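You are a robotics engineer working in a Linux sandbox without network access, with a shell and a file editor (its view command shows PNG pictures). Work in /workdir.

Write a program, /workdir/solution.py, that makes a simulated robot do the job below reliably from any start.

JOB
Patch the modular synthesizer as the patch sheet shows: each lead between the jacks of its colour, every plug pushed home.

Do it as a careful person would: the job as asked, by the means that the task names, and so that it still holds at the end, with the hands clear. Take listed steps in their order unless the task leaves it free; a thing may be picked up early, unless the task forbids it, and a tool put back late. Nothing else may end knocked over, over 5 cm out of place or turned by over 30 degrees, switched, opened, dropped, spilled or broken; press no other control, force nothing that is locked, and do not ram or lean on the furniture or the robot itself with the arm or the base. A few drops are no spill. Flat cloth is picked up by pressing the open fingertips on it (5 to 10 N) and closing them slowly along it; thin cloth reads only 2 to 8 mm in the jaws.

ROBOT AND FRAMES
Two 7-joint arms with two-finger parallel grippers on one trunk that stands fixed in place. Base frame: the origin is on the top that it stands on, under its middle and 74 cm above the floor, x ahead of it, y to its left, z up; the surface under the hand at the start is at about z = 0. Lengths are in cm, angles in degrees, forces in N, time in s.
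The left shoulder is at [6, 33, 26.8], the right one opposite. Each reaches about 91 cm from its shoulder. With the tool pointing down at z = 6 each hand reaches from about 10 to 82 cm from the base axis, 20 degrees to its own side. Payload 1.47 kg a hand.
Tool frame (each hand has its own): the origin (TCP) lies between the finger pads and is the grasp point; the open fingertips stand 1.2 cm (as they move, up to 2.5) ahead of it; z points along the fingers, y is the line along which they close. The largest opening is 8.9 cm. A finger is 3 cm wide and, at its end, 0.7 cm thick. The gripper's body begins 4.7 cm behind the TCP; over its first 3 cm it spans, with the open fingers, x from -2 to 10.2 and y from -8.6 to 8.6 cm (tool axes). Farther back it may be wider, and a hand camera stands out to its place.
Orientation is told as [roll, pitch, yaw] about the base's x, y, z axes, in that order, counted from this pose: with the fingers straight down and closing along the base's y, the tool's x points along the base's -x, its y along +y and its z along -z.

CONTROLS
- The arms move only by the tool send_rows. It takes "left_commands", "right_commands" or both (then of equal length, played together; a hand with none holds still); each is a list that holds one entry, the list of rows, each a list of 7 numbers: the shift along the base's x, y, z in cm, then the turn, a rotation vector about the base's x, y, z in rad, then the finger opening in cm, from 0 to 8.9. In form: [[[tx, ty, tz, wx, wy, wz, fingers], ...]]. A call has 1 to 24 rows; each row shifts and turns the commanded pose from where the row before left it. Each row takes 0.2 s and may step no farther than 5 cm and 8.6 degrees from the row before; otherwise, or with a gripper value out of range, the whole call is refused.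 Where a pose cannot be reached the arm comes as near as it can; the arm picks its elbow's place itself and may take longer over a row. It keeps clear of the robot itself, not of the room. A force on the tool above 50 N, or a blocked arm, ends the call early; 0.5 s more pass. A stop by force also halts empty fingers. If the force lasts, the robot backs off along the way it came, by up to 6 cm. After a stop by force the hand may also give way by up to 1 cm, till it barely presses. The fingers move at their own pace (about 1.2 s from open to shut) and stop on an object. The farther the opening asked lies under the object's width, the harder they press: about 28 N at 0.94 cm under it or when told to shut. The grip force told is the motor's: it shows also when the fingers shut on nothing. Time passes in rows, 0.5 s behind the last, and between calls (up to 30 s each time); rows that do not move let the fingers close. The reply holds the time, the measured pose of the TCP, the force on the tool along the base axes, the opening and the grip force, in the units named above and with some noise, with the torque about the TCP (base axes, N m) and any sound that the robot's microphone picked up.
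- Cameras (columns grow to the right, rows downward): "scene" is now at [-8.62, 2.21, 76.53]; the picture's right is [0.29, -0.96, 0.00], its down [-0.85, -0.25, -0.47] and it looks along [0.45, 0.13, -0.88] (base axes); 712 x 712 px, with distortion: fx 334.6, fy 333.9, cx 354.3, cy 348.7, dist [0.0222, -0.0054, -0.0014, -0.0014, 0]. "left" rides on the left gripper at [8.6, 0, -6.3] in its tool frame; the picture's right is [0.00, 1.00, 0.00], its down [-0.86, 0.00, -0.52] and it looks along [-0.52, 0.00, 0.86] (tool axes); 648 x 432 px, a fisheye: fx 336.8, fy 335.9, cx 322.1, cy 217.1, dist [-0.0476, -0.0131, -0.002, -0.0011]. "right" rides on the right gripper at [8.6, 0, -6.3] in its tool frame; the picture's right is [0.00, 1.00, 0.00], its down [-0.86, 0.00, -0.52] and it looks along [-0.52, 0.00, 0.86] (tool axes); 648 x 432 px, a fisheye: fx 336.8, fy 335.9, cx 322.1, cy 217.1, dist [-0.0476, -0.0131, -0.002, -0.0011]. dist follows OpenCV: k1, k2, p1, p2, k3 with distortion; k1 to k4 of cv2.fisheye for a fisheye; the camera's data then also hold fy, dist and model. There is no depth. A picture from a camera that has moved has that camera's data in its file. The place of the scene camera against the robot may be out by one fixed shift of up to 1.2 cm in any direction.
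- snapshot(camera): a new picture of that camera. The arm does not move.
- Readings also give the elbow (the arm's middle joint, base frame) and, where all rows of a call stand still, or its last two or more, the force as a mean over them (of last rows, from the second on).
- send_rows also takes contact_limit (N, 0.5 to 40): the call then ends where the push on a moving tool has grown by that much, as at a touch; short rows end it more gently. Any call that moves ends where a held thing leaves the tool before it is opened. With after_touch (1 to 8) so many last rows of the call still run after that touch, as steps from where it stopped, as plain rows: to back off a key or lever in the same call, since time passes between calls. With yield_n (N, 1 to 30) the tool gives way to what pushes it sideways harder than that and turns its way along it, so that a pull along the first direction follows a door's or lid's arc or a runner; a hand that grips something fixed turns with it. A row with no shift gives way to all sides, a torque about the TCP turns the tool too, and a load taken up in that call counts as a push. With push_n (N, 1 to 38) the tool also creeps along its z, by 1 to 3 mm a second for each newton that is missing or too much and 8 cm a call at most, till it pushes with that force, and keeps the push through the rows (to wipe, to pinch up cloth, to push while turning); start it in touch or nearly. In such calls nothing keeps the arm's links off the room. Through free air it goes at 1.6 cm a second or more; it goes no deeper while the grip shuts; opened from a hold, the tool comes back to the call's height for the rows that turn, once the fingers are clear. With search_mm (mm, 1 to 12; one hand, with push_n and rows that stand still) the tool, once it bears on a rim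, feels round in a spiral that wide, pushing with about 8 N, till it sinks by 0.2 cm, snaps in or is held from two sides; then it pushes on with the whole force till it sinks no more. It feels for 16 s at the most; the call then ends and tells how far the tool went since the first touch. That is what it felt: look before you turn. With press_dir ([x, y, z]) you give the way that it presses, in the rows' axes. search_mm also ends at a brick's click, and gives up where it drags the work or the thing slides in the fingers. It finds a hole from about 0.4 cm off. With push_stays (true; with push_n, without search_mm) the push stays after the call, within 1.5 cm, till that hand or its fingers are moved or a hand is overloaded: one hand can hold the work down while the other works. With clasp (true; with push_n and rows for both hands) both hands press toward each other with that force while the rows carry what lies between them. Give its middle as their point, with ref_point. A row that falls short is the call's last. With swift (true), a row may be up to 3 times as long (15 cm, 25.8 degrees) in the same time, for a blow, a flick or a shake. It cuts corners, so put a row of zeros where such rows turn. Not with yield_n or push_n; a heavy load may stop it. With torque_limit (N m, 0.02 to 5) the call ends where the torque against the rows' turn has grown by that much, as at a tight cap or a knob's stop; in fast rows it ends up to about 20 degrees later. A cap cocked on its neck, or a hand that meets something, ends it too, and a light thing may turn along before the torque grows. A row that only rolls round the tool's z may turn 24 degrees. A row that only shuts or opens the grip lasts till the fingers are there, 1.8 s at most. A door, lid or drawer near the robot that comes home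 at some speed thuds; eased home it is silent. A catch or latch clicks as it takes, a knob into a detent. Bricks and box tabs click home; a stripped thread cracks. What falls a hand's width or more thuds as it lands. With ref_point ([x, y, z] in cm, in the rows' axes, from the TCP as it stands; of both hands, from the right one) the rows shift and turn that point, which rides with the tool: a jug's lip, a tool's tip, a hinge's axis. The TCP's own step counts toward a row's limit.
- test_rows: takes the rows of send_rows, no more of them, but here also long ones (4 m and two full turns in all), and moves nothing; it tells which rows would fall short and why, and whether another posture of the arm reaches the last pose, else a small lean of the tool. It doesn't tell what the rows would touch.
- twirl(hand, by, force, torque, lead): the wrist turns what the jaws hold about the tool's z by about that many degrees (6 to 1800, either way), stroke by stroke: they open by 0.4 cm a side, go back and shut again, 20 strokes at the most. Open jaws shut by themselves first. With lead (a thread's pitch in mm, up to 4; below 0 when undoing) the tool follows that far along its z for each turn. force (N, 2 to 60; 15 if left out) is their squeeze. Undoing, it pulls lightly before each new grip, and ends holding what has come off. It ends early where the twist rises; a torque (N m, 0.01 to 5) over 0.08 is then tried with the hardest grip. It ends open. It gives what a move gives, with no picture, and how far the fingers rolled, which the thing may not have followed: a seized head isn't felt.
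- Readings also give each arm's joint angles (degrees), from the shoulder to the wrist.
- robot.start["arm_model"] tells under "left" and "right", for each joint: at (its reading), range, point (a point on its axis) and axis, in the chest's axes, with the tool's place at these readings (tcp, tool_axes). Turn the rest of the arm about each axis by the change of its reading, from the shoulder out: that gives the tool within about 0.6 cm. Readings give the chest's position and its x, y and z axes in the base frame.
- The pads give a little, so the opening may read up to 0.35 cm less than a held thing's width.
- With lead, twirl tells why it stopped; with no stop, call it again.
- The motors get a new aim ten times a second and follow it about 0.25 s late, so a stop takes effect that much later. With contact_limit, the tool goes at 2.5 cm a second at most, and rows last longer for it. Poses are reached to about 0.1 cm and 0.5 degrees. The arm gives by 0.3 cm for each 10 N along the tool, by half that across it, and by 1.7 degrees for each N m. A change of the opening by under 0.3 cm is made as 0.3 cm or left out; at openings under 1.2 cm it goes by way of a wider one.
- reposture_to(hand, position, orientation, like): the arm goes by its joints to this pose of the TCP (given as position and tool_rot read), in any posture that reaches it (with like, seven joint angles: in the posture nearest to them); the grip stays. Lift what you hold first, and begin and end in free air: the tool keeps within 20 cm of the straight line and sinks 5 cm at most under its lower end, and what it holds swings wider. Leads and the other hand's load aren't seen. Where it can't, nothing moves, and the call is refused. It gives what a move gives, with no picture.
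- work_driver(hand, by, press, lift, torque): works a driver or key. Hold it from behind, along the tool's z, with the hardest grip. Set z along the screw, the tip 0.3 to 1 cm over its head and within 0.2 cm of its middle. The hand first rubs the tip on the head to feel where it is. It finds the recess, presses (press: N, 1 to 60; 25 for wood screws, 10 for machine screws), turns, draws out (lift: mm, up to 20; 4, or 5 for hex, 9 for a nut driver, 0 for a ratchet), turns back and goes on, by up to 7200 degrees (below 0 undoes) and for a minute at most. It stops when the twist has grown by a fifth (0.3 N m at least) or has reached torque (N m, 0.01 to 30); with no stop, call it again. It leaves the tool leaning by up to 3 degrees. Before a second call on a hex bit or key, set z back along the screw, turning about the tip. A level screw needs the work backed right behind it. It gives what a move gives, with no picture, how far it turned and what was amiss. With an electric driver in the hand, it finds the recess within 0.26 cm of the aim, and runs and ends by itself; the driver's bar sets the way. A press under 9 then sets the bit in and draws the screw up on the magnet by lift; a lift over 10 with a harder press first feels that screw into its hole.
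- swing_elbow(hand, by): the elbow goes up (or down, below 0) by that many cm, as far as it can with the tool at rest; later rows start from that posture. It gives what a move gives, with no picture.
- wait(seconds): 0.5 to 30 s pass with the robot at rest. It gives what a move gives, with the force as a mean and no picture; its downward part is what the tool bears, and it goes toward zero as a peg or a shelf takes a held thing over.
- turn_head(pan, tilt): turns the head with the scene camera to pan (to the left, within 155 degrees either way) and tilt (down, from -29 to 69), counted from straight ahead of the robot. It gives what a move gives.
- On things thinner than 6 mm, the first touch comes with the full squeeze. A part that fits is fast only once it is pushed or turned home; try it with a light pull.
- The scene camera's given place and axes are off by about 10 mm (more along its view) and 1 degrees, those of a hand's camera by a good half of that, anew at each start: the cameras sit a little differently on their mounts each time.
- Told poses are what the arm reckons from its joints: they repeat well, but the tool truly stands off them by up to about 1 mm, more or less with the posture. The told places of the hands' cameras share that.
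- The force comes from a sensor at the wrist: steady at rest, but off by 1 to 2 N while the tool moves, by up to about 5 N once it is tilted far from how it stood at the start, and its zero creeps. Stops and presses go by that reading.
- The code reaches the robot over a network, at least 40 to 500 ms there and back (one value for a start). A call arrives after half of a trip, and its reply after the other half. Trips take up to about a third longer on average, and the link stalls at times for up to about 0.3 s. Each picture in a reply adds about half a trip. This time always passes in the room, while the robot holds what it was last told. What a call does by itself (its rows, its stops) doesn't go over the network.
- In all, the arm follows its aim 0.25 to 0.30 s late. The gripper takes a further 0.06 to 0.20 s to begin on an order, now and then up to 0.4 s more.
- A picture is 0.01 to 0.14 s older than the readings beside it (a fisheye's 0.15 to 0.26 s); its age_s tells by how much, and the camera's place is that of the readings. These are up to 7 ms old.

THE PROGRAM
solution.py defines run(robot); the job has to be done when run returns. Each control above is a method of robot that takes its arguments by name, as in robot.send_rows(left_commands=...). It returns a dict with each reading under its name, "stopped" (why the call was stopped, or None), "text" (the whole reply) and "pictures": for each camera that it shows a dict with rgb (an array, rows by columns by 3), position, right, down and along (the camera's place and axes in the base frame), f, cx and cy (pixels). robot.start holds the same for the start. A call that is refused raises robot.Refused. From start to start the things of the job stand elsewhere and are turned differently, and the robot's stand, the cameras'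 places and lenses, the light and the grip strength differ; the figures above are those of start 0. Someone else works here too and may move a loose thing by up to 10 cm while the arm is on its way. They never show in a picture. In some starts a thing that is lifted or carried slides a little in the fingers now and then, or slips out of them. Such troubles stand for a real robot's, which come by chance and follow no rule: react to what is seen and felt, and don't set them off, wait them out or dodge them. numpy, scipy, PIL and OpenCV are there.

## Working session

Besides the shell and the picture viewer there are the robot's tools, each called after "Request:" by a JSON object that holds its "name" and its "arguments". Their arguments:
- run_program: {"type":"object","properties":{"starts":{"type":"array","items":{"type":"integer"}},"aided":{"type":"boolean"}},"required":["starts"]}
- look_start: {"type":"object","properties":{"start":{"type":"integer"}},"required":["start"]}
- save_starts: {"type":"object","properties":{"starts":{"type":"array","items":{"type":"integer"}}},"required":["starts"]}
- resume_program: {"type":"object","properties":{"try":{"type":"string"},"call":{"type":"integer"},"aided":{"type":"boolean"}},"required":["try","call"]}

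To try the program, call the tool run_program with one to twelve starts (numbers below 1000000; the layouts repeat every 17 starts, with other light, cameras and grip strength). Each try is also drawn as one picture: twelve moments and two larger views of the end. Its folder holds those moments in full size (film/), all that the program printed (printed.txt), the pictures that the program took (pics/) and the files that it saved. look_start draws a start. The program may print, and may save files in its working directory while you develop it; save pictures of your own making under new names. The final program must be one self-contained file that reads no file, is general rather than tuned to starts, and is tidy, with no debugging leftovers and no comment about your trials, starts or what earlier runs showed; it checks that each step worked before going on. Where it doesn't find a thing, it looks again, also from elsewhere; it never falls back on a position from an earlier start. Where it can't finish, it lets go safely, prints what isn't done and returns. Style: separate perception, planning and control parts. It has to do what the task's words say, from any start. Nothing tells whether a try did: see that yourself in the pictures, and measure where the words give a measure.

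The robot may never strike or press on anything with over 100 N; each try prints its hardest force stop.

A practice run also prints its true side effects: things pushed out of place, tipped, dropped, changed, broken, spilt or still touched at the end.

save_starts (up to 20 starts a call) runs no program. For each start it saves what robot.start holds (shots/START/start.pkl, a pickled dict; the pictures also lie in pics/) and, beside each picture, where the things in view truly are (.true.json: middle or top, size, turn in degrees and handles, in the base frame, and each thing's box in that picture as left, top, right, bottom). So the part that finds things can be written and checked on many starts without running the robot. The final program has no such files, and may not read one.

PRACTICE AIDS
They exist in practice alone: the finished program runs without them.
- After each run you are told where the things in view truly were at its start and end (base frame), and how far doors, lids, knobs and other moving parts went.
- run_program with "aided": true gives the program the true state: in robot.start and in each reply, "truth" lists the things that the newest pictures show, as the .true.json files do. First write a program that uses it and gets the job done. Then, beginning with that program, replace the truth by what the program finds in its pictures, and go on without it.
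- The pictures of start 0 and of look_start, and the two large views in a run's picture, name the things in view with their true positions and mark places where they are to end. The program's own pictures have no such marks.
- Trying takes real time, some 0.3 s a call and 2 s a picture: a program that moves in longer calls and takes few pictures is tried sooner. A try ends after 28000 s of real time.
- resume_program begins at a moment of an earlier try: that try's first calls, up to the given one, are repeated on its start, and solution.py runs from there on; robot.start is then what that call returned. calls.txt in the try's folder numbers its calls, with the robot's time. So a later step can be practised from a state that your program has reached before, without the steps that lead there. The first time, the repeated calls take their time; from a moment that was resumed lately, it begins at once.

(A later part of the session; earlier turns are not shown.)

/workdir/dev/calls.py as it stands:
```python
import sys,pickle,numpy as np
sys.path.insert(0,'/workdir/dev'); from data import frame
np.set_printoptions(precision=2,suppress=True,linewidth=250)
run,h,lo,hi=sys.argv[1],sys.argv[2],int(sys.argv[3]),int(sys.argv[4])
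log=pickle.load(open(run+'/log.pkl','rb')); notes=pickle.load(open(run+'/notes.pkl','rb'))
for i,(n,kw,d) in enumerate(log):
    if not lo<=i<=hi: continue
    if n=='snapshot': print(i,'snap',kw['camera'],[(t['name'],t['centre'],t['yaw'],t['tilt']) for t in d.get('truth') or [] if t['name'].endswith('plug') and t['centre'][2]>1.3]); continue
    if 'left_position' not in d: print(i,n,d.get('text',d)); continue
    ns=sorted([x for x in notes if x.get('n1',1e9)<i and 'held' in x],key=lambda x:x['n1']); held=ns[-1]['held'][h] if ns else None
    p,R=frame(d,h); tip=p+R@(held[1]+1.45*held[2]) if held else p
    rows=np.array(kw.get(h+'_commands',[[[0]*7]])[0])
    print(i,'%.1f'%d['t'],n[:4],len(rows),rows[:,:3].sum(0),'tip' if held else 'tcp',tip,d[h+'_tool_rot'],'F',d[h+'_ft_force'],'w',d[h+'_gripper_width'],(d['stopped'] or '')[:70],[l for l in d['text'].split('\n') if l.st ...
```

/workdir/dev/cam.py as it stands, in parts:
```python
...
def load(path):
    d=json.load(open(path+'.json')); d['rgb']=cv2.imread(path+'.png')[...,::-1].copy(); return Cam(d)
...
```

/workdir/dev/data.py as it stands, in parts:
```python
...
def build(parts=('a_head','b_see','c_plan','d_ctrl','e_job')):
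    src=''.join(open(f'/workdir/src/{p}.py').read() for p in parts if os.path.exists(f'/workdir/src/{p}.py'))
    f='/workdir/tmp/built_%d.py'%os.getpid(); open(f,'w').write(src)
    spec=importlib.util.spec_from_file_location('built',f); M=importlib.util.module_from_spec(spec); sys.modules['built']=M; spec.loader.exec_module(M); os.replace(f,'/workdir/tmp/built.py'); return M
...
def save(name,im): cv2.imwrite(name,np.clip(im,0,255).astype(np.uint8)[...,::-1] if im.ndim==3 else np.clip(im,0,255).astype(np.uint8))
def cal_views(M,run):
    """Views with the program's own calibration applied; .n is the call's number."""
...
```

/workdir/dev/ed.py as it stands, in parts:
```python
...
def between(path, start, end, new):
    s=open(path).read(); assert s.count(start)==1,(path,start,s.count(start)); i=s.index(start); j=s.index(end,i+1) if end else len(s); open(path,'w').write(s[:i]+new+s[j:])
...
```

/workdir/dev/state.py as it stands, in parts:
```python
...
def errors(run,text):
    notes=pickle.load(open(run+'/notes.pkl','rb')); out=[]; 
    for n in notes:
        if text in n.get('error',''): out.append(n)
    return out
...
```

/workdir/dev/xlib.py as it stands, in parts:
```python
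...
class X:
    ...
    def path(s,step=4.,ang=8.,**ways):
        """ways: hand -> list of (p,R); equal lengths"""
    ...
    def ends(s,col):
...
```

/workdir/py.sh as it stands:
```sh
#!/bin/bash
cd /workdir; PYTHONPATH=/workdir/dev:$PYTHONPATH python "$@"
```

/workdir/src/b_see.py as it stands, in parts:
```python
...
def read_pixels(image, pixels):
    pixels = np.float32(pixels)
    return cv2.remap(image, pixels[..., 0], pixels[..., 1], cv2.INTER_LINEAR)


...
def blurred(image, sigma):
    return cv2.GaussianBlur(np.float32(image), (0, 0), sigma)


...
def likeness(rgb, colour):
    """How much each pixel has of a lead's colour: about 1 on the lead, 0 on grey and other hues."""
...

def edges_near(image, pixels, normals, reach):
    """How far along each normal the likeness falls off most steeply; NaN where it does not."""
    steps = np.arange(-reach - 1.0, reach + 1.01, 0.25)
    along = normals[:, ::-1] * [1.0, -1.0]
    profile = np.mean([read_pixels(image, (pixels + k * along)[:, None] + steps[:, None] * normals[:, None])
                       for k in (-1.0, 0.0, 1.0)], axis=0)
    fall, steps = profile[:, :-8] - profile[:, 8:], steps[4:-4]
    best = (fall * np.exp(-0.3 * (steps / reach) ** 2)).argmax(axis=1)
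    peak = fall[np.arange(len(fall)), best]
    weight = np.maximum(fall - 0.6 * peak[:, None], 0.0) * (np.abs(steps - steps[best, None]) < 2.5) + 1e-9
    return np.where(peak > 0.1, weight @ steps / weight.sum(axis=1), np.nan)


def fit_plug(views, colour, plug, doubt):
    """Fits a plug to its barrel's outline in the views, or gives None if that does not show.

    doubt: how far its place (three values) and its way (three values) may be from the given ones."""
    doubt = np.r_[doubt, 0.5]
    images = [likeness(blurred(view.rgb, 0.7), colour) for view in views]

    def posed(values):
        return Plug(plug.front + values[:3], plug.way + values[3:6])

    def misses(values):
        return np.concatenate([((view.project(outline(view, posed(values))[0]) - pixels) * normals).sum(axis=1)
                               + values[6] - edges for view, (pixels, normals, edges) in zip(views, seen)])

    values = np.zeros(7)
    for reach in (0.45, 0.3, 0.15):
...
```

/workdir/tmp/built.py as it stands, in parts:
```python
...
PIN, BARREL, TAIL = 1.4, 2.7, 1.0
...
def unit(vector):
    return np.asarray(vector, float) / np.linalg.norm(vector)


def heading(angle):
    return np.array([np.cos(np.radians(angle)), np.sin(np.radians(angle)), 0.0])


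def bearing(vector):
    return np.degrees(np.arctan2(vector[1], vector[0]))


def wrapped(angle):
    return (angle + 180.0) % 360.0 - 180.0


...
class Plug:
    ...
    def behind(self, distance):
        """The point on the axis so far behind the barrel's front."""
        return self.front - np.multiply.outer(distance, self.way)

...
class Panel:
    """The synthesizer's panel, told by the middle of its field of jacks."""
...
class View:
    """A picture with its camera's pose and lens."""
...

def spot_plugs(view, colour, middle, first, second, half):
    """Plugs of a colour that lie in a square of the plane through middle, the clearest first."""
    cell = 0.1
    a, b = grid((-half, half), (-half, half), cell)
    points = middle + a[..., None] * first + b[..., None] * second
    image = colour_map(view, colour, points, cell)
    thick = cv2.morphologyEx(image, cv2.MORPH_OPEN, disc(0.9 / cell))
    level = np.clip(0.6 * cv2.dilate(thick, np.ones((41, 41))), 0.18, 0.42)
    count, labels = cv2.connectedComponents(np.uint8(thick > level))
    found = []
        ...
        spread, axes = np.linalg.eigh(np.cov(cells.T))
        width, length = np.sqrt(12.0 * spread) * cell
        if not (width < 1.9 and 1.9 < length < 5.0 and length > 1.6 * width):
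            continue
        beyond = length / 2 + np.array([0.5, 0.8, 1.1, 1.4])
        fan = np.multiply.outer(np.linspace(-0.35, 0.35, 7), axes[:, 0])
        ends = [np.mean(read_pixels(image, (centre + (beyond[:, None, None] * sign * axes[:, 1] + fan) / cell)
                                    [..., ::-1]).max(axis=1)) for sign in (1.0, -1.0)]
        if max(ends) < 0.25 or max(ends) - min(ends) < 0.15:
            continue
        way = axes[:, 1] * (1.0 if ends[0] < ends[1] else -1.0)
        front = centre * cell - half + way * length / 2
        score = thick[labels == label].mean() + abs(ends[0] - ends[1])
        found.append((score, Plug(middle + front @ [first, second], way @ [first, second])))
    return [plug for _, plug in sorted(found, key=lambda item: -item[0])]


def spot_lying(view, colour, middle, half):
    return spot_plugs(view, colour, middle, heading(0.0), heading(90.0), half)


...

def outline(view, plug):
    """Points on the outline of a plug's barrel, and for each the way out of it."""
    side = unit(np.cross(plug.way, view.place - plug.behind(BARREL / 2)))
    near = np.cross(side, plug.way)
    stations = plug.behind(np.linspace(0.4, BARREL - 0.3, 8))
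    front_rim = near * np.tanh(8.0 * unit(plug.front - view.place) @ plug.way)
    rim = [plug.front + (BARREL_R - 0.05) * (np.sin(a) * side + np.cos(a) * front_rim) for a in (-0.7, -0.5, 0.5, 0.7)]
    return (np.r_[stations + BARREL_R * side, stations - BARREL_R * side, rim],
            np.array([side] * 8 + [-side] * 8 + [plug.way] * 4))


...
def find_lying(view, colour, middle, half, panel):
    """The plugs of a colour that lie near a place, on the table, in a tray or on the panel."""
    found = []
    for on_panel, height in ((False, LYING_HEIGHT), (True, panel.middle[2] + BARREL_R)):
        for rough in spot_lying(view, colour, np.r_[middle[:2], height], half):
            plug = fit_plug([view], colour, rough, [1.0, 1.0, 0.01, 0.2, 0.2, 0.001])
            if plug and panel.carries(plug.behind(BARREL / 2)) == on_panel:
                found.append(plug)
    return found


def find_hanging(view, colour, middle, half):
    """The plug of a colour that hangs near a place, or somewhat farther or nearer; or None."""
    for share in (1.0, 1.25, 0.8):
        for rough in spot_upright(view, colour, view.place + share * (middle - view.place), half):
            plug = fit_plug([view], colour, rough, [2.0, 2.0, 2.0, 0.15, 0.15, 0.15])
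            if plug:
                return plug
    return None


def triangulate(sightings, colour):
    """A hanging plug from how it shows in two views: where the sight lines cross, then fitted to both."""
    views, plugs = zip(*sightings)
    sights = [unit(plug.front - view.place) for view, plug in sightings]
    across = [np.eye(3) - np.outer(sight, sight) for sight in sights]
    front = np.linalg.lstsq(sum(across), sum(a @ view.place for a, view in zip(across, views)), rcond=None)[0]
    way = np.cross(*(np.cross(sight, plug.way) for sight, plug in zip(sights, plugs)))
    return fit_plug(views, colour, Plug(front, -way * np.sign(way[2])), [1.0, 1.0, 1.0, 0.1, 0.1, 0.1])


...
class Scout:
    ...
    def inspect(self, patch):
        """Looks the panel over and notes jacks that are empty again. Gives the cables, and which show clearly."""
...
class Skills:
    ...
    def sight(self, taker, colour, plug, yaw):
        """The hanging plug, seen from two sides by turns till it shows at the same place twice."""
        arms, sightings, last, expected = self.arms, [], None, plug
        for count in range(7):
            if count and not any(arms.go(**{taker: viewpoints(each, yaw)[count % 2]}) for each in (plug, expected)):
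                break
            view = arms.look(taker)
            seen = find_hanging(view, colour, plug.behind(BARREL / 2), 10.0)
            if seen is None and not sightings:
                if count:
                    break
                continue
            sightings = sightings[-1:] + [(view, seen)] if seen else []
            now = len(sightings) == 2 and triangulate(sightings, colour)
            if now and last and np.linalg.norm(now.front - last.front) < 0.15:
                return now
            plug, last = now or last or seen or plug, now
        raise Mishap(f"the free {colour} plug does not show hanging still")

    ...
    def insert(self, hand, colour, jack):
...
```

View /workdir/tmp/m.png

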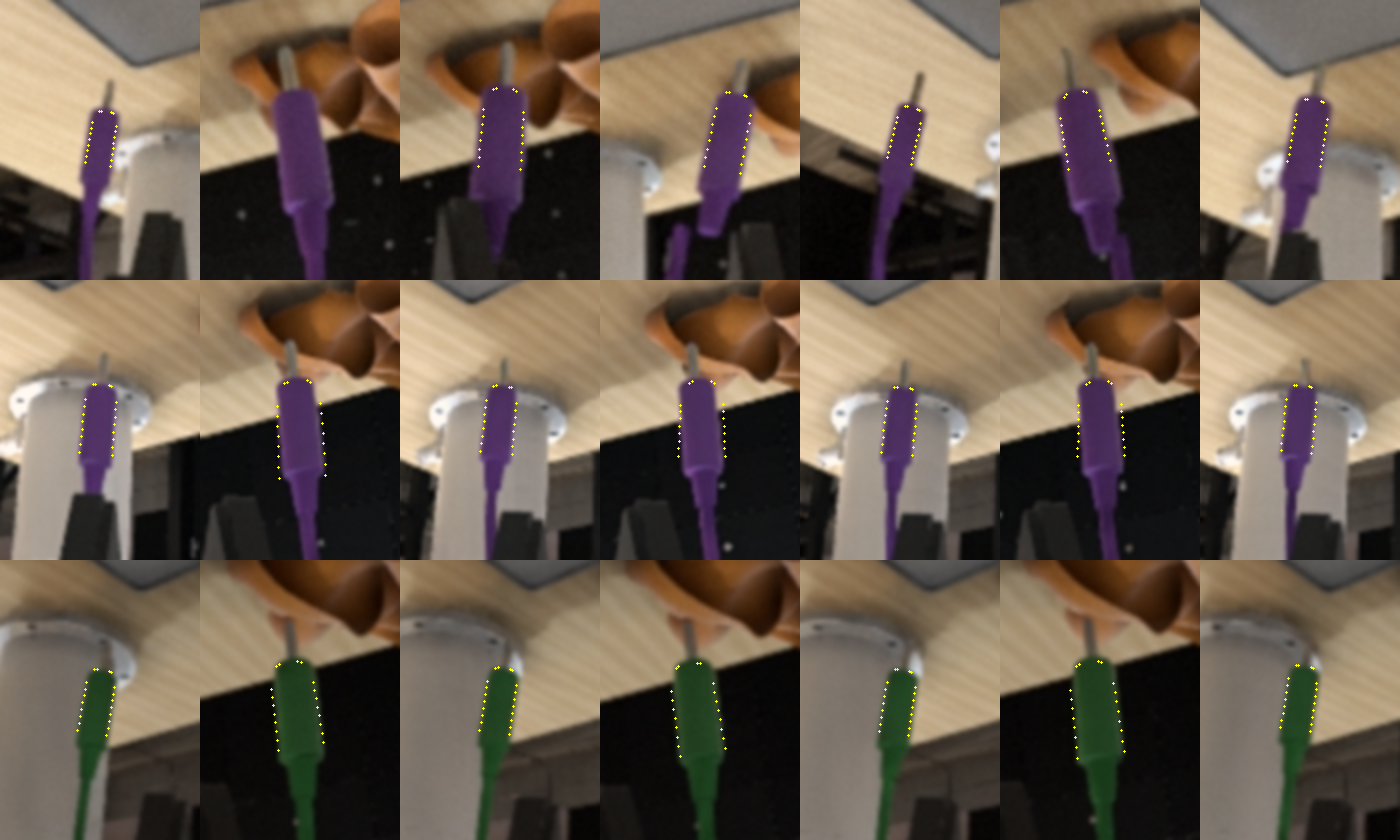

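```bash
cd /workdir; cat > tmp/mkset.py <<'E'
from state import *
M=build(); H=[];L=[]
for run in sorted(glob.glob('runs/037_start*')):
    V,notes,log=cal_views(M,run)
    def pack(v): return dict(rgb=np.clip(v.rgb,0,255).astype(np.uint8),focal=v.focal,centre=v.centre,dist=v.dist,fisheye=v.fisheye,place=v.place,axes=v.axes,tool_frame=v.tool_frame)
    for n in notes:
        if n['name']=='sight':
            colour=n['args'][2]; vs=[v for k,v in V.items() if n['n0']<k<=n['n1']][:2]
            T=[[t for t in v.truth if t['name']==colour+' plug' and 10<t['centre'][2]<39] for v in vs]
            if len(vs)==2 and all(T) and np.linalg.norm(np.array(T[0][0]['centre'])-T[1][0]['centre'])<0.15:
                H.append(dict(run=run,n=n['n0'],colour=colour,views=[pack(v) for v in vs],truth=T[1][0],expected=n['args'][3][1]))
    for n in notes:
        if n['name']=='find_lying' and n['args'][3]==6.0:
            v=V[n['n0']]; colour=n['args'][1]; T=[t for t in v.truth if t['name']==colour+' plug']
            if T: L.append(dict(run=run,n=n['n0'],colour=colour,views=[pack(v)],truth=min(T,key=lambda t:np.linalg.norm(t['centre']-n['args'][2])),expected=n['args'][2],panel=n['args'][4]))
pickle.dump((H,L),open('tmp/set.pkl','wb')); print(len(H),len(L))
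E
./py.sh tmp/mkset.py; cat > tmp/evalset.py <<'E'
from state import *
np.set_printoptions(precision=2)
M=build(); H,L=pickle.load(open('tmp/set.pkl','rb'))
def view(d):
    v=M.View.__new__(M.View); v.__dict__.update(d); v.rgb=np.float32(v.rgb); return v
import inspect
def find(v,c,e):
    return M.find_hanging(v,c,e+1.35*M.UP,10.0) if 'middle' in inspect.signature(M.find_hanging).parameters else M.find_hanging(v,c,M.Plug(e,-M.UP))
for name,sel in (('straight',lambda t:t<14),('tilted',lambda t:t>=14)):
    dep=[];err=[];til=[];n=0;nf=0;bad=[]
    for h in H:
        if not sel(h['truth']['tilt']): continue
        n+=1; vs=[view(d) for d in h['views']]; c=np.array(h['truth']['centre']); P=[find(v,h['colour'],h['expected']) for v in vs]
        for v,p in zip(vs,P):
            if p: nf+=1; dep.append(np.linalg.norm(p.behind(1.15)-v.place)-np.linalg.norm(c-v.place))
        q=all(P) and M.triangulate(list(zip(vs,P)),h['colour'])
        if q: err.append(q.behind(1.15)-c); til.append(np.degrees(np.arccos(-q.way[2]))-h['truth']['tilt'])
        else: bad.append((h['run'][14:],h['n'],''.join('f' if p else '-' for p in P)))
    err=np.array(err); print(name,n,'found',nf,'of',2*n,'tri',len(err),'depth',np.percentile(dep,[0,10,50,90,100]),'err',np.percentile(np.linalg.norm(err,axis=1),[50,90,100]),err.mean(0),'tilt',np.percentile(np.abs(til),[50,90,100]))
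    if name=='straight' or len(sys.argv)>1: print(bad)
err=[];miss=0
for h in L:
    if h['truth']['tilt']<87 or h['truth']['centre'][2]>1.15: continue
    v=view(h['views'][0]); P=M.find_lying(v,h['colour'],h['expected'],6.0,M.Panel(*h['panel'][1:])); c=np.array(h['truth']['centre'])
    if not P: miss+=1; continue
    p=min(P,key=lambda p:np.linalg.norm(p.behind(1.15)-c)); d=p.behind(1.15)-c; err.append([d@p.way,d@np.cross(M.UP,p.way),abs(M.wrapped(2*(M.bearing(p.way)-h['truth']['yaw']-90))/2)])
err=np.array(err); print('lying',len(err),'miss',miss,'mean',err.mean(0),'sd',err.std(0),'max',np.abs(err).max(0))
E
./py.sh tmp/evalset.py
```

```text
190 101
straight 65 found 125 of 130 tri 55 depth [-4.42 -1.64  0.82  2.59  7.35] err [0.09 0.19 0.31] [ 0.01 -0.02  0.02] tilt [0.98 2.64 5.88]
[('10', 116, 'ff'), ('10', 594, '-f'), ('12', 38, 'ff'), ('13', 325, '-f'), ('13', 644, '-f'), ('15', 397, 'f-'), ('2', 155, 'f-'), ('7', 63, 'ff'), ('7', 79, 'ff'), ('7', 713, 'ff')]
tilted 125 found 201 of 250 tri 74 depth [-3.78 -1.16  0.22  1.93  6.16] err [0.13 0.26 0.79] [0.01 0.03 0.07] tilt [ 2.26  5.53 12.21]
lying 85 miss 1 mean [-0.01  0.    1.72] sd [0.06 0.04 8.94] max [ 0.16  0.11 80.41]
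```

```bash
cd /workdir; cp -r src tmp/src_before_recovery; python - <<'E'
import sys; sys.path.insert(0,'dev'); from ed import *
between(B,'def edges_near(','def fit_plug(','''def edges_near(image, pixels, normals, reach):
    """How far along each normal a lead ends, or NaN. The image holds the likeness, red, green and blue.

    The edge is sought where the likeness falls off, and placed where the colours change most."""
    steps = np.arange(-reach - 3.0, reach + 3.01, 0.25)
    along = normals[:, ::-1] * [1.0, -1.0]
    profile = np.mean([read_pixels(image, (pixels + k * along)[:, None] + steps[:, None] * normals[:, None])
                       for k in (-1.0, 0.0, 1.0)], axis=0)
    change, steps = profile[:, :-8] - profile[:, 8:], steps[4:-4]
    fall = change[..., 0] * (np.abs(steps) <= reach)
    best = steps[(fall * np.exp(-0.3 * (steps / reach) ** 2)).argmax(axis=1), None]
    contrast = np.linalg.norm(change[..., 1:], axis=2) * (np.abs(steps - best) < 3.0) * (change[..., 0] > 0.0)
    weight = np.maximum(contrast - 0.6 * contrast.max(axis=1, keepdims=True), 0.0) + 1e-9
    return np.where(fall.max(axis=1) > 0.1, weight @ steps / weight.sum(axis=1), np.nan)


''')
sub(B,'''    images = [likeness(blurred(view.rgb, 0.7), colour) for view in views]

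    def posed''','''    images = [np.dstack([likeness(rgb, colour), rgb]) for rgb in (blurred(view.rgb, 0.7) for view in views)]

    def posed''')
E
./py.sh tmp/evalset.py; sed -i 's/doubt = np.r_\[doubt, 0.5\]/doubt = np.r_[doubt, 0.15]/' src/b_see.py; ./py.sh tmp/evalset.py
```

```text
straight 65 found 126 of 130 tri 61 depth [-1.66 -1.14 -0.37  0.63  3.66] err [0.1  0.18 0.33] [ 0.02 -0.01  0.03] tilt [0.5  1.49 7.95]
[('10', 594, '-f'), ('13', 325, '-f'), ('13', 644, '-f'), ('15', 397, 'f-')]
tilted 125 found 200 of 250 tri 81 depth [-2.45 -0.81 -0.05  1.12  7.61] err [0.11 0.22 0.6 ] [0.01 0.01 0.03] tilt [0.98 3.61 9.05]
lying 85 miss 1 mean [-0.04 -0.    1.81] sd [0.06 0.04 9.  ] max [ 0.19  0.16 81.12]
straight 65 found 126 of 130 tri 61 depth [-1.82 -1.23 -0.12  1.    2.42] err [0.1  0.18 0.32] [ 0.02 -0.01  0.03] tilt [0.49 1.37 7.76]
[('10', 594, '-f'), ('13', 325, '-f'), ('13', 644, '-f'), ('15', 397, 'f-')]
tilted 125 found 199 of 250 tri 81 depth [-2.01 -1.04 -0.25  0.98  5.14] err [0.11 0.24 0.6 ] [0.01 0.01 0.03] tilt [0.99 3.56 8.73]
lying 85 miss 1 mean [-0.03 -0.    1.83] sd [0.06 0.04 9.  ] max [ 0.18  0.16 81.18]
```

```bash
cd /workdir; python - <<'E'
import sys; sys.path.insert(0,'dev'); from ed import *
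sub(B,'''def spot_plugs(view, colour, middle, first, second, half):
    """Plugs of a colour that lie in a square of the plane through middle, the clearest first."""''',
'''def spot_plugs(view, colour, middle, first, second, half, hanging=False):
    """Plugs of a colour in a square of the plane through middle, the clearest first.

    A lying plug points away from its cable, a hanging one against the plane's second direction."""''')
sub(B,'''        if max(ends) < 0.25 or max(ends) - min(ends) < 0.15:
            continue
        way = axes[:, 1] * (1.0 if ends[0] < ends[1] else -1.0)
''','''        if abs(axes[1, 1]) < 0.35 if hanging else max(ends) < 0.25 or max(ends) - min(ends) < 0.15:
            continue
        way = axes[:, 1] * np.sign(-axes[1, 1] if hanging else ends[1] - ends[0])
''')
between(B,'def spot_lying(','def outline(','')
sub(B,'spot_lying(view, colour, np.r_[middle[:2], height], half)','spot_plugs(view, colour, np.r_[middle[:2], height], heading(0.0), heading(90.0), half)')
between(B,'def find_hanging(','def triangulate(','''def find_hanging(view, colour, expected):
    """The plug of a colour that hangs about as expected, or somewhat farther, nearer or more tilted; or None."""
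    sight = expected.behind(BARREL / 2) - view.place
    side = unit(np.cross(sight, expected.way))
    for tilt, share in itertools.product((0.0, 35.0, -35.0), (1.0, 1.25, 0.8)):
        upward = Rotation.from_rotvec(np.radians(tilt) * side).apply(-expected.way)
        for rough in spot_plugs(view, colour, view.place + share * sight, side, upward, 10.0, hanging=True):
            plug = fit_plug([view], colour, rough, [2.0, 2.0, 2.0, 0.15, 0.15, 0.15])
            if plug:
                return plug
    return None


''')
sub(E_,'find_hanging(view, colour, plug.behind(BARREL / 2), 10.0)','find_hanging(view, colour, plug)')
E
./py.sh tmp/evalset.py v
```

```text
straight 65 found 128 of 130 tri 63 depth [-1.82 -1.23 -0.12  0.99  2.42] err [0.1  0.18 0.32] [ 0.02 -0.01  0.03] tilt [0.49 1.39 7.76]
[('13', 644, '-f'), ('15', 397, 'f-')]
tilted 125 found 241 of 250 tri 109 depth [-2.25 -1.14 -0.29  1.   18.86] err [0.11 0.24 0.6 ] [0.01 0.01 0.03] tilt [1.07 4.21 8.73]
[('10', 546, 'ff'), ('10', 562, 'ff'), ('10', 578, 'ff'), ('10', 610, '-f'), ('13', 610, 'ff'), ('15', 427, '-f'), ('15', 453, '-f'), ('3', 78, 'f-'), ('3', 525, 'f-'), ('3', 672, '--'), ('3', 678, '--'), ('4', 151, 'ff'), ('4', 698, 'ff'), ('7', 304, 'ff'), ('7', 782, 'ff'), ('8', 197, 'ff')]
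lying 85 miss 1 mean [-0.03 -0.    1.83] sd [0.06 0.04 9.  ] max [ 0.18  0.16 81.18]
```

```bash
cd /workdir; cat > tmp/a.py <<'E'
from state import *
for run in sorted(glob.glob('runs/037_start*')):
    log=pickle.load(open(run+'/log.pkl','rb')); notes=pickle.load(open(run+'/notes.pkl','rb')); last=None
    for text in ('did not get where','passed its limit','changed by as much','missed the','out of reach','nothing was felt','not where it was','between the fingers'):
        for n in errors(run,text):
            if n['name'] not in('pick','take_other_end','insert','unplug','let_go','lay_down','rest','inspect'): continue
            key=(text,n['name'],[a for a in n['args'] if isinstance(a,str)][1:])
            if key==last: continue
            last=key; d=[d for k,kw,d in log[:n['n1']+1] if 'left_position' in d][-1]; h='left' if 'left' in n['error'] else 'right'
            print(run[14:],n['n0'],n['n1'],key,np.array(d[h+'_position']),np.array(d[h+'_tool_rot']),np.array(d[h+'_joint angles']).round() if 'get' in text or 'limit' in text else '')
E
./py.sh tmp/a.py; python dev/calls.py runs/037_start0 left 312 326 | cut -c1-220
```

```text
0 311 318 ('passed its limit', 'pick', ['red']) [33.7 57.7  7.5] [ -4.4  57.3 113.5] [  85.  -62. -140.   92. -169.  -70.   47.]
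0 341 413 ('missed the', 'insert', ['right', 'red']) [23.5 24.8  9.3] [ -0.2 -31.8 165.2] 
0 532 539 ('nothing was felt', 'pick', ['yellow']) [ 30.8 -11.    3.5] [   0.1   50.2 -136.6] 
1 378 413 ('missed the', 'insert', ['right', 'green']) [22.4 24.1  9.2] [  0.2 -31.9 165. ] 
10 466 470 ('out of reach', 'pick', ['green']) [37.5  0.9 19.7] [ 0.1 35.1  0. ] 
12 731 746 ('did not get where', 'take_other_end', ['right', 'red']) [ 34.1 -15.7  16.7] [121.1 -89.8 143.7] [ 19.  24.  22. 134. 120.  70.  16.]
12 198 250 ('missed the', 'insert', ['left', 'blue']) [23.3 21.   9.2] [  -0.1  -31.8 -150.2] 
12 547 558 ('missed the', 'pick', ['green']) [24.  -8.6  5.1] [ 4.7 58.5  7. ] 
13 471 476 ('did not get where', 'pick', ['green']) [31.3 -8.5 15.2] [   0.3   55.2 -130. ] [  17.  -38.   40.  171.  143.   21. -126.]
13 655 716 ('missed the', 'insert', ['right', 'purple']) [19.4 13.7  9.3] [   0.2  -32.  -179.3] 
15 596 607 ('did not get where', 'pick', ['blue']) [28.6 -6.4  6.3] [  -0.5   54.4 -139.5] [ -7. -66. 108. 168. 168.  31. -84.]
15 608 609 ('did not get where', 'take_other_end', ['right', 'blue']) [28.7 -6.3  8. ] [  -0.5   52.5 -140.3] [ -7. -55.  97. 167. 163.  26. -94.]
15 637 638 ('did not get where', 'lay_down', ['right']) [28.7 -6.3  8.1] [  -0.5   52.6 -140.3] [ -7. -55.  96. 167. 163.  26. -94.]
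15 640 641 ('did not get where', 'pick', ['yellow']) [28.7 -6.3  8.1] [   0.3   52.4 -139.7] [ -7. -55.  96. 167. 163.  25. -94.]
15 664 665 ('did not get where', 'unplug', ['right', 'green']) [28.7 -6.3  8.1] [   0.3   52.4 -139.7] [ -7. -55.  96. 167. 163.  25. -94.]
15 671 675 ('did not get where', 'take_other_end', ['left', 'green']) [28.7 -6.3  8.1] [   0.3   52.4 -139.7] [ -7. -55.  96. 167. 163.  25. -94.]
15 144 164 ('out of reach', 'pick', ['blue']) [ 30. -28.  40.] [  0.2   0.1 -90.1] 
15 590 595 ('not where it was', 'pick', ['blue']) [34.3 -7.4  8.1] [  0.4  59.9 -47.7] 
3 948 1006 ('missed the', 'insert', ['left', 'green']) [31.5 29.7  9.3] [   0.   -32.3 -179.9] 
4 420 421 ('did not get where', 'take_other_end', ['right', 'blue']) [ 25.4 -17.8  11. ] [  0.   57.2 -90.4] [ -24.  -28.   17.  176.   70.   73. -149.]
4 311 327 ('missed the', 'pick', ['green']) [17.3 -1.6  4.1] [ 0.2 59.8  2.8] 
4 833 840 ('out of reach', 'pick', ['green']) [22.2 -4.8 20. ] [ 0.  34.9  0. ] 
4 328 333 ('not where it was', 'pick', ['green']) [18.6 -5.6  8.1] [ 0.1 60.1  0.7] 
4 670 682 ('between the fingers', 'pick', ['red']) [ 35.5 -14.2   3.5] [ 0.1 60.  90.2] 
5 546 547 ('did not get where', 'take_other_end', ['right', 'red']) [19.3 -6.   9.4] [ -0.4  59.5 -78. ] [  31.  -18.    2.  175.   95.   55. -153.]
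5 568 571 ('did not get where', 'lay_down', ['right']) [19.3 -6.   9.1] [ -0.1  59.5 -77.8] [  31.  -17.    2.  175.   96.   55. -154.]
5 387 398 ('missed the', 'take_other_end', ['left', 'red']) [31.8 -5.8 21.4] [ -0.2 -31.8 125.2] 
7 38 48 ('missed the', 'pick', ['purple']) [ 26.5 -18.3   4.1] [  0.7  60.2 -13.1] 
7 102 159 ('missed the', 'insert', ['right', 'purple']) [22.8 12.8  9.1] [ -0.2 -32.2 165.8] 
7 451 464 ('missed the', 'take_other_end', ['right', 'yellow']) [36.5  0.3 21.3] [  -0.5  -28.5 -110. ] 
8 437 504 ('missed the', 'insert', ['right', 'green']) [28.6 17.6  9.3] [  0.1 -32.5 150.8] 
312 645.3 repo 1 [0 0 0] tcp [32.1  52.23 20.47] [0.2, 35.2, 0.3] F [-0.6, 0.3, -0.8] w 0.0  
313 646.5 wait 1 [0 0 0] tcp [32.09 52.23 20.49] [0.1, 35.1, 0.2] F [-0.6, 0.2, -0.8] w 0.0  
314 snap left [('blue plug', [26.6, 8.7, 6.4], -70.0, 0), ('blue plug', [22.2, 19.6, 6.4], -174.0, 1), ('purple plug', [22.6, 8.5, 6.5], 77.0, 0), ('purple plug', [22.4, 14.1, 6.4], -175.0, 0)]
315 654.0 send 24 [ 1.13  4.1  -9.48] tcp [33.22 56.38 11.03] [-0.3, 54.0, 172.0] F [1.4, -1.5, -0.7] w 2.48  
316 656.5 send 9 [ 0.34  1.25 -2.88] tcp [33.58 57.65  8.24] [-0.3, 59.9, 115.1] F [1.9, -2.4, -1.4] w 2.48  
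317 snap left [('blue plug', [26.6, 8.7, 6.4], -70.0, 0), ('blue plug', [22.2, 19.6, 6.4], -174.0, 1), ('purple plug', [22.6, 8.5, 6.5], 77.0, 0), ('purple plug', [22.4, 14.1, 6.4], -175.0, 0)]
318 659.1 send 5 [-0.11 -0.22 -4.11] tcp [33.68 57.74  7.46] [-4.4, 57.3, 113.5] F [2.0, -1.6, 2.6] w 2.48 stopped in row 5 (left hand): the force on the tool passed its limit a 
319 661.5 send 8 [0. 0. 7.] tcp [33.73 57.71 14.38] [0.1, 57.8, 113.8] F [2.0, -1.6, -1.9] w 2.48  
320 666.2 repo 1 [0 0 0] tcp [32.08 52.23 20.53] [0.3, 35.0, 0.2] F [-0.3, 0.4, -0.3] w 2.48  
321 667.4 wait 1 [0 0 0] tcp [32.08 52.26 20.54] [0.2, 35.0, 0.2] F [-0.3, 0.3, -0.4] w 2.48  
322 snap left [('blue plug', [26.6, 8.7, 6.4], -70.0, 0), ('blue plug', [22.2, 19.6, 6.4], -174.0, 1), ('purple plug', [22.6, 8.5, 6.5], 77.0, 0), ('purple plug', [22.4, 14.1, 6.4], -175.0, 0)]
323 674.9 send 24 [-2.8  -3.88 14.  ] tcp [29.24 48.42 34.49] [-0.3, 50.2, -155.0] F [0.4, -0.9, 0.5] w 2.48  
324 678.5 send 14 [ -0.74  -1.02 -26.28] tcp [28.48 47.45  8.29] [-0.1, 54.0, 164.4] F [1.7, -1.6, -0.5] w 2.48  
325 snap left [('blue plug', [26.6, 8.7, 6.4], -70.0, 0), ('blue plug', [22.2, 19.6, 6.4], -174.0, 1), ('purple plug', [22.6, 8.5, 6.5], 77.0, 0), ('purple plug', [22.4, 14.1, 6.4], -175.0, 0)]
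326 681.0 send 5 [ 1.49 -0.42 -4.03] tcp [30.   47.02  4.2 ] [0.0, 54.0, 164.9] F [1.4, -1.7, -0.6] w 2.48  
```

```bash
cd /workdir; cat > tmp/a.py <<'E'
from state import *
for run in sorted(glob.glob('runs/037_start*')):
    log=pickle.load(open(run+'/log.pkl','rb')); notes=pickle.load(open(run+'/notes.pkl','rb')); last=None
    for i,(k,kw,d) in enumerate(log):
        for t in d.get('truth') or []:
            if 'synthesizer' in t['name']:
                now=np.r_[t['centre'][:2],t['yaw']]
                if last is not None and (np.linalg.norm(now[:2]-last[1][:2])>0.5 or abs(now[2]-last[1][2])>1.5):
                    F=[(round(float(np.linalg.norm(e[h+'_ft_force'])),0),j,h) for j,(k,kw,e) in enumerate(log) if last[0]<j<=i and 'left_position' in e for h in('left','right')]
                    print(run[14:],last[0],i,last[1],now,[(n['name'],n['n0'],n.get('error','')[8:30]) for n in notes if n['name'] in('pick','take_other_end','insert','unplug','let_go','lay_down','draw_back') and n['n1']>last[0] and n['n0']<i],max(F))
                last=(i,now)
J=[]
for run in sorted(glob.glob('runs/027_start*')):
    log=pickle.load(open(run+'/log.pkl','rb'))
    J+=[d[h+'_joint angles'] for k,kw,d in log if 'left_position' in d for h in('left','right')]
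J=np.array(J); print(J.min(0),J.max(0),np.percentile(J[:,3],[90,99,99.8])); print(log[0][2]['arm_model']['left']['range'])
E
./py.sh tmp/a.py
```

```text
12 544 685 [ 26.9  23.  -91. ] [ 25.6  13.7 -71. ] [('insert', 520, ''), ('lay_down', 545, 'the plug slipped out o'), ('pick', 547, 'the right hand missed '), ('pick', 559, 'the right hand missed '), ('pick', 570, 'the right hand missed '), ('pick', 581, 'the right hand missed '), ('pick', 592, 'the right hand missed '), ('pick', 603, 'the right hand missed '), ('pick', 614, 'the right hand missed '), ('pick', 625, 'the right hand missed '), ('pick', 636, 'the right hand missed '), ('pick', 647, 'the right hand missed '), ('pick', 658, 'the right hand missed '), ('pick', 669, 'the right hand missed ')] (36.0, 565, 'right')
4 739 741 [ 22.5  22.5 -94. ] [  28.7   21.4 -114. ] [('insert', 721, ''), ('insert', 740, 'the panel does not sho')] (1.0, 741, 'right')
4 852 857 [  28.7   21.4 -114. ] [  29.5   22.5 -113. ] [('take_other_end', 852, 'the free green plug do')] (1.0, 857, 'right')
5 519 520 [ 23.2  26.9 -88. ] [ 22.6  27.2 -90. ] [('draw_back', 507, '')] (8.0, 520, 'left')
5 520 521 [ 22.6  27.2 -90. ] [ 21.7  27.8 -93. ] [('draw_back', 507, '')] (11.0, 521, 'left')
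5 521 522 [ 21.7  27.8 -93. ] [ 21.2  28.2 -95. ] [('draw_back', 507, '')] (8.0, 522, 'left')
5 523 524 [ 21.2  28.2 -95. ] [ 21.3  31.1 -96. ] [] (1.0, 524, 'right')
[-110.7  -87.5  -52.5   40.9 -130.2  -94.9 -175.4] [ 92.6  65.6 134.8 175.5 156.2 110.4 171. ] [153.3 166.7 169.5]
[[-175.0, 175.0], [-116.0, 118.0], [-175.0, 175.0], [-3.0, 181.0], [-175.0, 175.0], [-95.0, 178.0], [-175.0, 175.0]]
```

```bash
cd /workdir; python dev/notes.py runs/037_start5 490 545 | cut -c1-200; python dev/calls.py runs/037_start5 left 507 526 | cut -c1-200; python dev/notes.py runs/037_start2 590 660 | cut -c1-160 | grep -v hanging | tail -22
```

```text
491 503 t937+14 inspect () -> ({'yellow': 8.1, 'green': 8.7, 'blue': 14.7, 'purple': 17.4},(yellow,green,blue))
503 503 t952+0 follow_panel () -> True
503 503 t952+0 find_panel () -> Pa[20.5  26.69  5.3 ]2.0
503 503 t952+0 find_panel () -> Pa[20.5  26.69  5.3 ]2.0
503 503 t952+0 find_panel () -> Pa[20.5  26.69  5.3 ]4.0
503 503 t952+0 find_panel () -> Pa[19.75 37.46  5.3 ]4.0
503 507 t952+0 drawing_plan (,yellow) -> (left,3.20,([  17.93   23.76   15.36 -216.38  -25.  ]),([  15.55   25.51    9.01 -216.38  -25.  ],[  19.54   27.54   16.03 -231.23  -25.  ],[  23.71   28.75   
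507 523 t952+44 draw_back (,yellow) -> None
512 523 t979+17 leave_cable (,left) -> None
523 535 t996+18 inspect () -> ({'yellow': 13.5, 'green': 10.5, 'blue': 9.3, 'purple': 11.0},(yellow,green,blue,purple))
535 535 t1013+0 follow_panel () -> False
535 535 t1013+0 find_panel () -> Pa[18.58 31.32  5.3 ]-6.0
535 535 t1013+0 find_panel () -> Pa[18.58 31.32  5.3 ]-6.0
535 535 t1013+0 find_panel () -> Pa[18.58 31.32  5.3 ]-6.0
535 535 t1013+0 find_panel () -> Pa[18.58 31.32  5.3 ]-6.0
535 546 t1013+28 pick (,red) -> None
535 538 t1013+13 find_lead (,red) -> (Pl[24.82 -0.5   1.05][ 0.96 -0.26 -0.  ],Pl[18.4  -2.78  1.05][-0.21  0.98 -0.  ])
535 535 t1013+0 search_pose () -> [37.6   2.18 19.97  0.   35.  ]
545 545 t1039+0 barrel_ends (,red) -> (0.04,0.18)
507 test_rows every row is in reach
508 966.2 send 7 [-11.59   1.72 -10.38] tcp [17.91 23.76 15.34] [0.1, -25.0, 143.7] F [0.0, 0.3, -0.3] w 3.17  
509 968.2 send 6 [-2.36  1.75 -6.33] tcp [15.54 25.52  9.02] [0.1, -25.0, 143.8] F [0.2, 0.5, -0.5] w 3.17  
510 970.2 send 1 [0. 0. 0.] tcp [15.54 25.53  9.02] [0.1, -25.0, 143.7] F [0.1, 0.7, -0.6] w 0.24  
511 977.9 send 24 [11.18  4.1   4.3 ] tcp [26.75 29.55 13.37] [0.1, -25.1, 106.8] F [0.1, 0.8, -0.3] w 0.24  
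512 978.9 send 1 [ 0.16  0.05 -0.14] tcp [26.91 29.61 13.25] [0.1, -25.1, 106.4] F [-0.2, 0.1, -0.1] w 0.24  
513 980.9 send 1 [0. 0. 0.] tcp [26.69 29.6  13.02] [0.1, -25.2, 106.6] F [-4.9, -1.0, -3.5] w 7.03  
514 982.5 send 16 [ 0.88 -2.92 13.64] tcp [26.42 29.43 13.85] [0.8, -25.2, 106.7] F [-3.7, -0.9, -2.9] w 7.01 stopped in row 3 (left hand): the force on the tool changed by as much 
515 984.0 send 3 [-1.88  0.87 -0.49] tcp [24.71 30.36 13.48] [0.3, -25.2, 106.7] F [0.6, 0.4, -0.5] w 7.03  
516 985.6 send 16 [ 0.88 -2.81 13.19] tcp [24.77 30.09 14.6 ] [0.4, -25.2, 106.7] F [-1.1, -0.4, -1.8] w 7.03 stopped in row 3 (left hand): the force on the tool changed by as much 
517 987.0 send 3 [-1.87  0.89 -0.49] tcp [22.95 30.93 14.12] [0.1, -25.2, 107.0] F [1.8, -2.1, -2.4] w 7.03  
518 988.5 send 15 [ 0.83 -2.68 12.57] tcp [22.96 30.76 14.65] [-0.1, -25.2, 107.4] F [1.4, -2.2, -2.2] w 7.03 stopped in row 2 (left hand): the force on the tool changed by as much 
519 989.9 send 3 [-1.82  0.99 -0.49] tcp [21.34 31.62 14.12] [-0.2, -25.1, 107.9] F [5.9, -9.6, -7.0] w 7.01  
520 991.4 send 15 [ 0.84 -2.67 12.57] tcp [21.28 31.46 14.8 ] [-0.5, -25.4, 108.0] F [3.0, -5.4, -4.7] w 7.01 stopped in row 2 (left hand): the force on the tool changed by as much 
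521 992.8 send 3 [-1.75  1.13 -0.49] tcp [19.62 32.62 14.34] [-0.5, -25.4, 107.8] F [5.1, -8.0, -6.0] w 7.01  
522 994.4 send 15 [ 0.8  -2.67 12.35] tcp [19.55 32.43 15.21] [-0.2, -25.4, 107.7] F [2.4, -5.1, -5.2] w 7.01 stopped in row 3 (left hand): the force on the tool changed by as much 
523 995.8 send 3 [ 1.72 -0.86 -0.49] tcp [21.25 31.8  14.82] [0.2, -25.0, 106.8] F [-0.1, 0.6, -0.7] w 7.03  
524 1001.3 send 23 [-1.41  8.63 12.59] tcp [19.81 40.37 27.46] [0.0, -15.3, -95.0] F [0.0, 0.4, -0.6] w 7.03  
525 1002.6 wait 1 [0 0 0] tcp [19.81 40.36 27.44] [0.0, -15.3, -95.0] F [0.0, 0.2, -0.3] w 7.03  
526 snap left [('yellow plug', [17.9, 45.3, 6.4], 98.0, 0), ('yellow plug', [20.3, 28.4, 6.4], -71.0, 0), ('green plug', [20.8, 33.9, 6.5], -124.0, 1), ('green plug', [19.7, 22.9, 6.5], 64.0, 1), ('bl
610 612 t1188+6 withdraw (,right,(5,0)) -> None
612 627 t1194+22 insert (,left,blue,(3,1)) -> None
614 614 t1197+0 barrel_ends (,blue) -> (-0.08,-0.16)
614 620 t1197+10 enter (,left) -> None
620 625 t1207+6 push_home (,left,blue) -> None
620 625 t1207+6 press (,left) -> None
625 627 t1212+3 withdraw (,left,(3,1)) -> None
627 640 t1216+17 inspect () -> ({'red': 9.1, 'yellow': 8.7, 'green': 11.7, 'blue': 7.0},(red,yellow,green,blue))
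640 640 t1233+0 follow_panel () -> True
640 640 t1233+0 find_panel () -> Pa[18.32 33.3   5.3 ]2.0
640 640 t1233+0 find_panel () -> Pa[18.32 33.3   5.3 ]2.0
640 640 t1233+0 find_panel () -> Pa[18.32 33.3   5.3 ]2.0
640 640 t1233+0 find_panel () -> Pa[17.94 44.09  5.3 ]2.0
640 641 t1233+0 drawing_plan (,blue) -> (left,2.20,([  20.77   20.75   15.66 -219.33  -25.  ]),([  18.48   22.63    9.32 -219.33  -25.  ],[  17.35   20.05   18.
641 647 t1233+27 draw_back (,blue) -> Mishap("stopped in row 7 (left hand): the force on the tool changed by as much as was asked; the commanded pose now lies o
645 647 t1252+8 leave_cable (,left) -> None
647 659 t1260+14 inspect () -> ({'red': 9.0, 'yellow': 8.8, 'green': 11.7, 'blue': 9.2},(red,yellow,green,blue))
659 659 t1274+0 follow_panel () -> True
659 659 t1274+0 find_panel () -> Pa[18.32 33.3   5.3 ]2.0
659 659 t1274+0 find_panel () -> Pa[18.32 33.3   5.3 ]0.0
659 659 t1274+0 find_panel () -> Pa[18.32 33.3   5.3 ]2.0
659 659 t1274+0 find_panel () -> Pa[17.94 44.09  5.3 ]2.0
```

```bash
cd /workdir; cat > tmp/a.py <<'E'
from state import *
M=build(); V,notes,log=cal_views(M,'runs/037_start5')
I=[n for n in notes if n['name']=='inspect']; ims=[]
for n in I[:2]:
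    ims.append(np.concatenate([cv2.resize(np.clip(v.rgb,0,255)[40:400,100:560],None,fx=0.9,fy=0.9) for k,v in V.items() if n['n0']<k<=n['n1']][:4],1))
save('tmp/m.png',np.concatenate(ims,0))
E
./py.sh tmp/a.py
```

```text
(no output)
```

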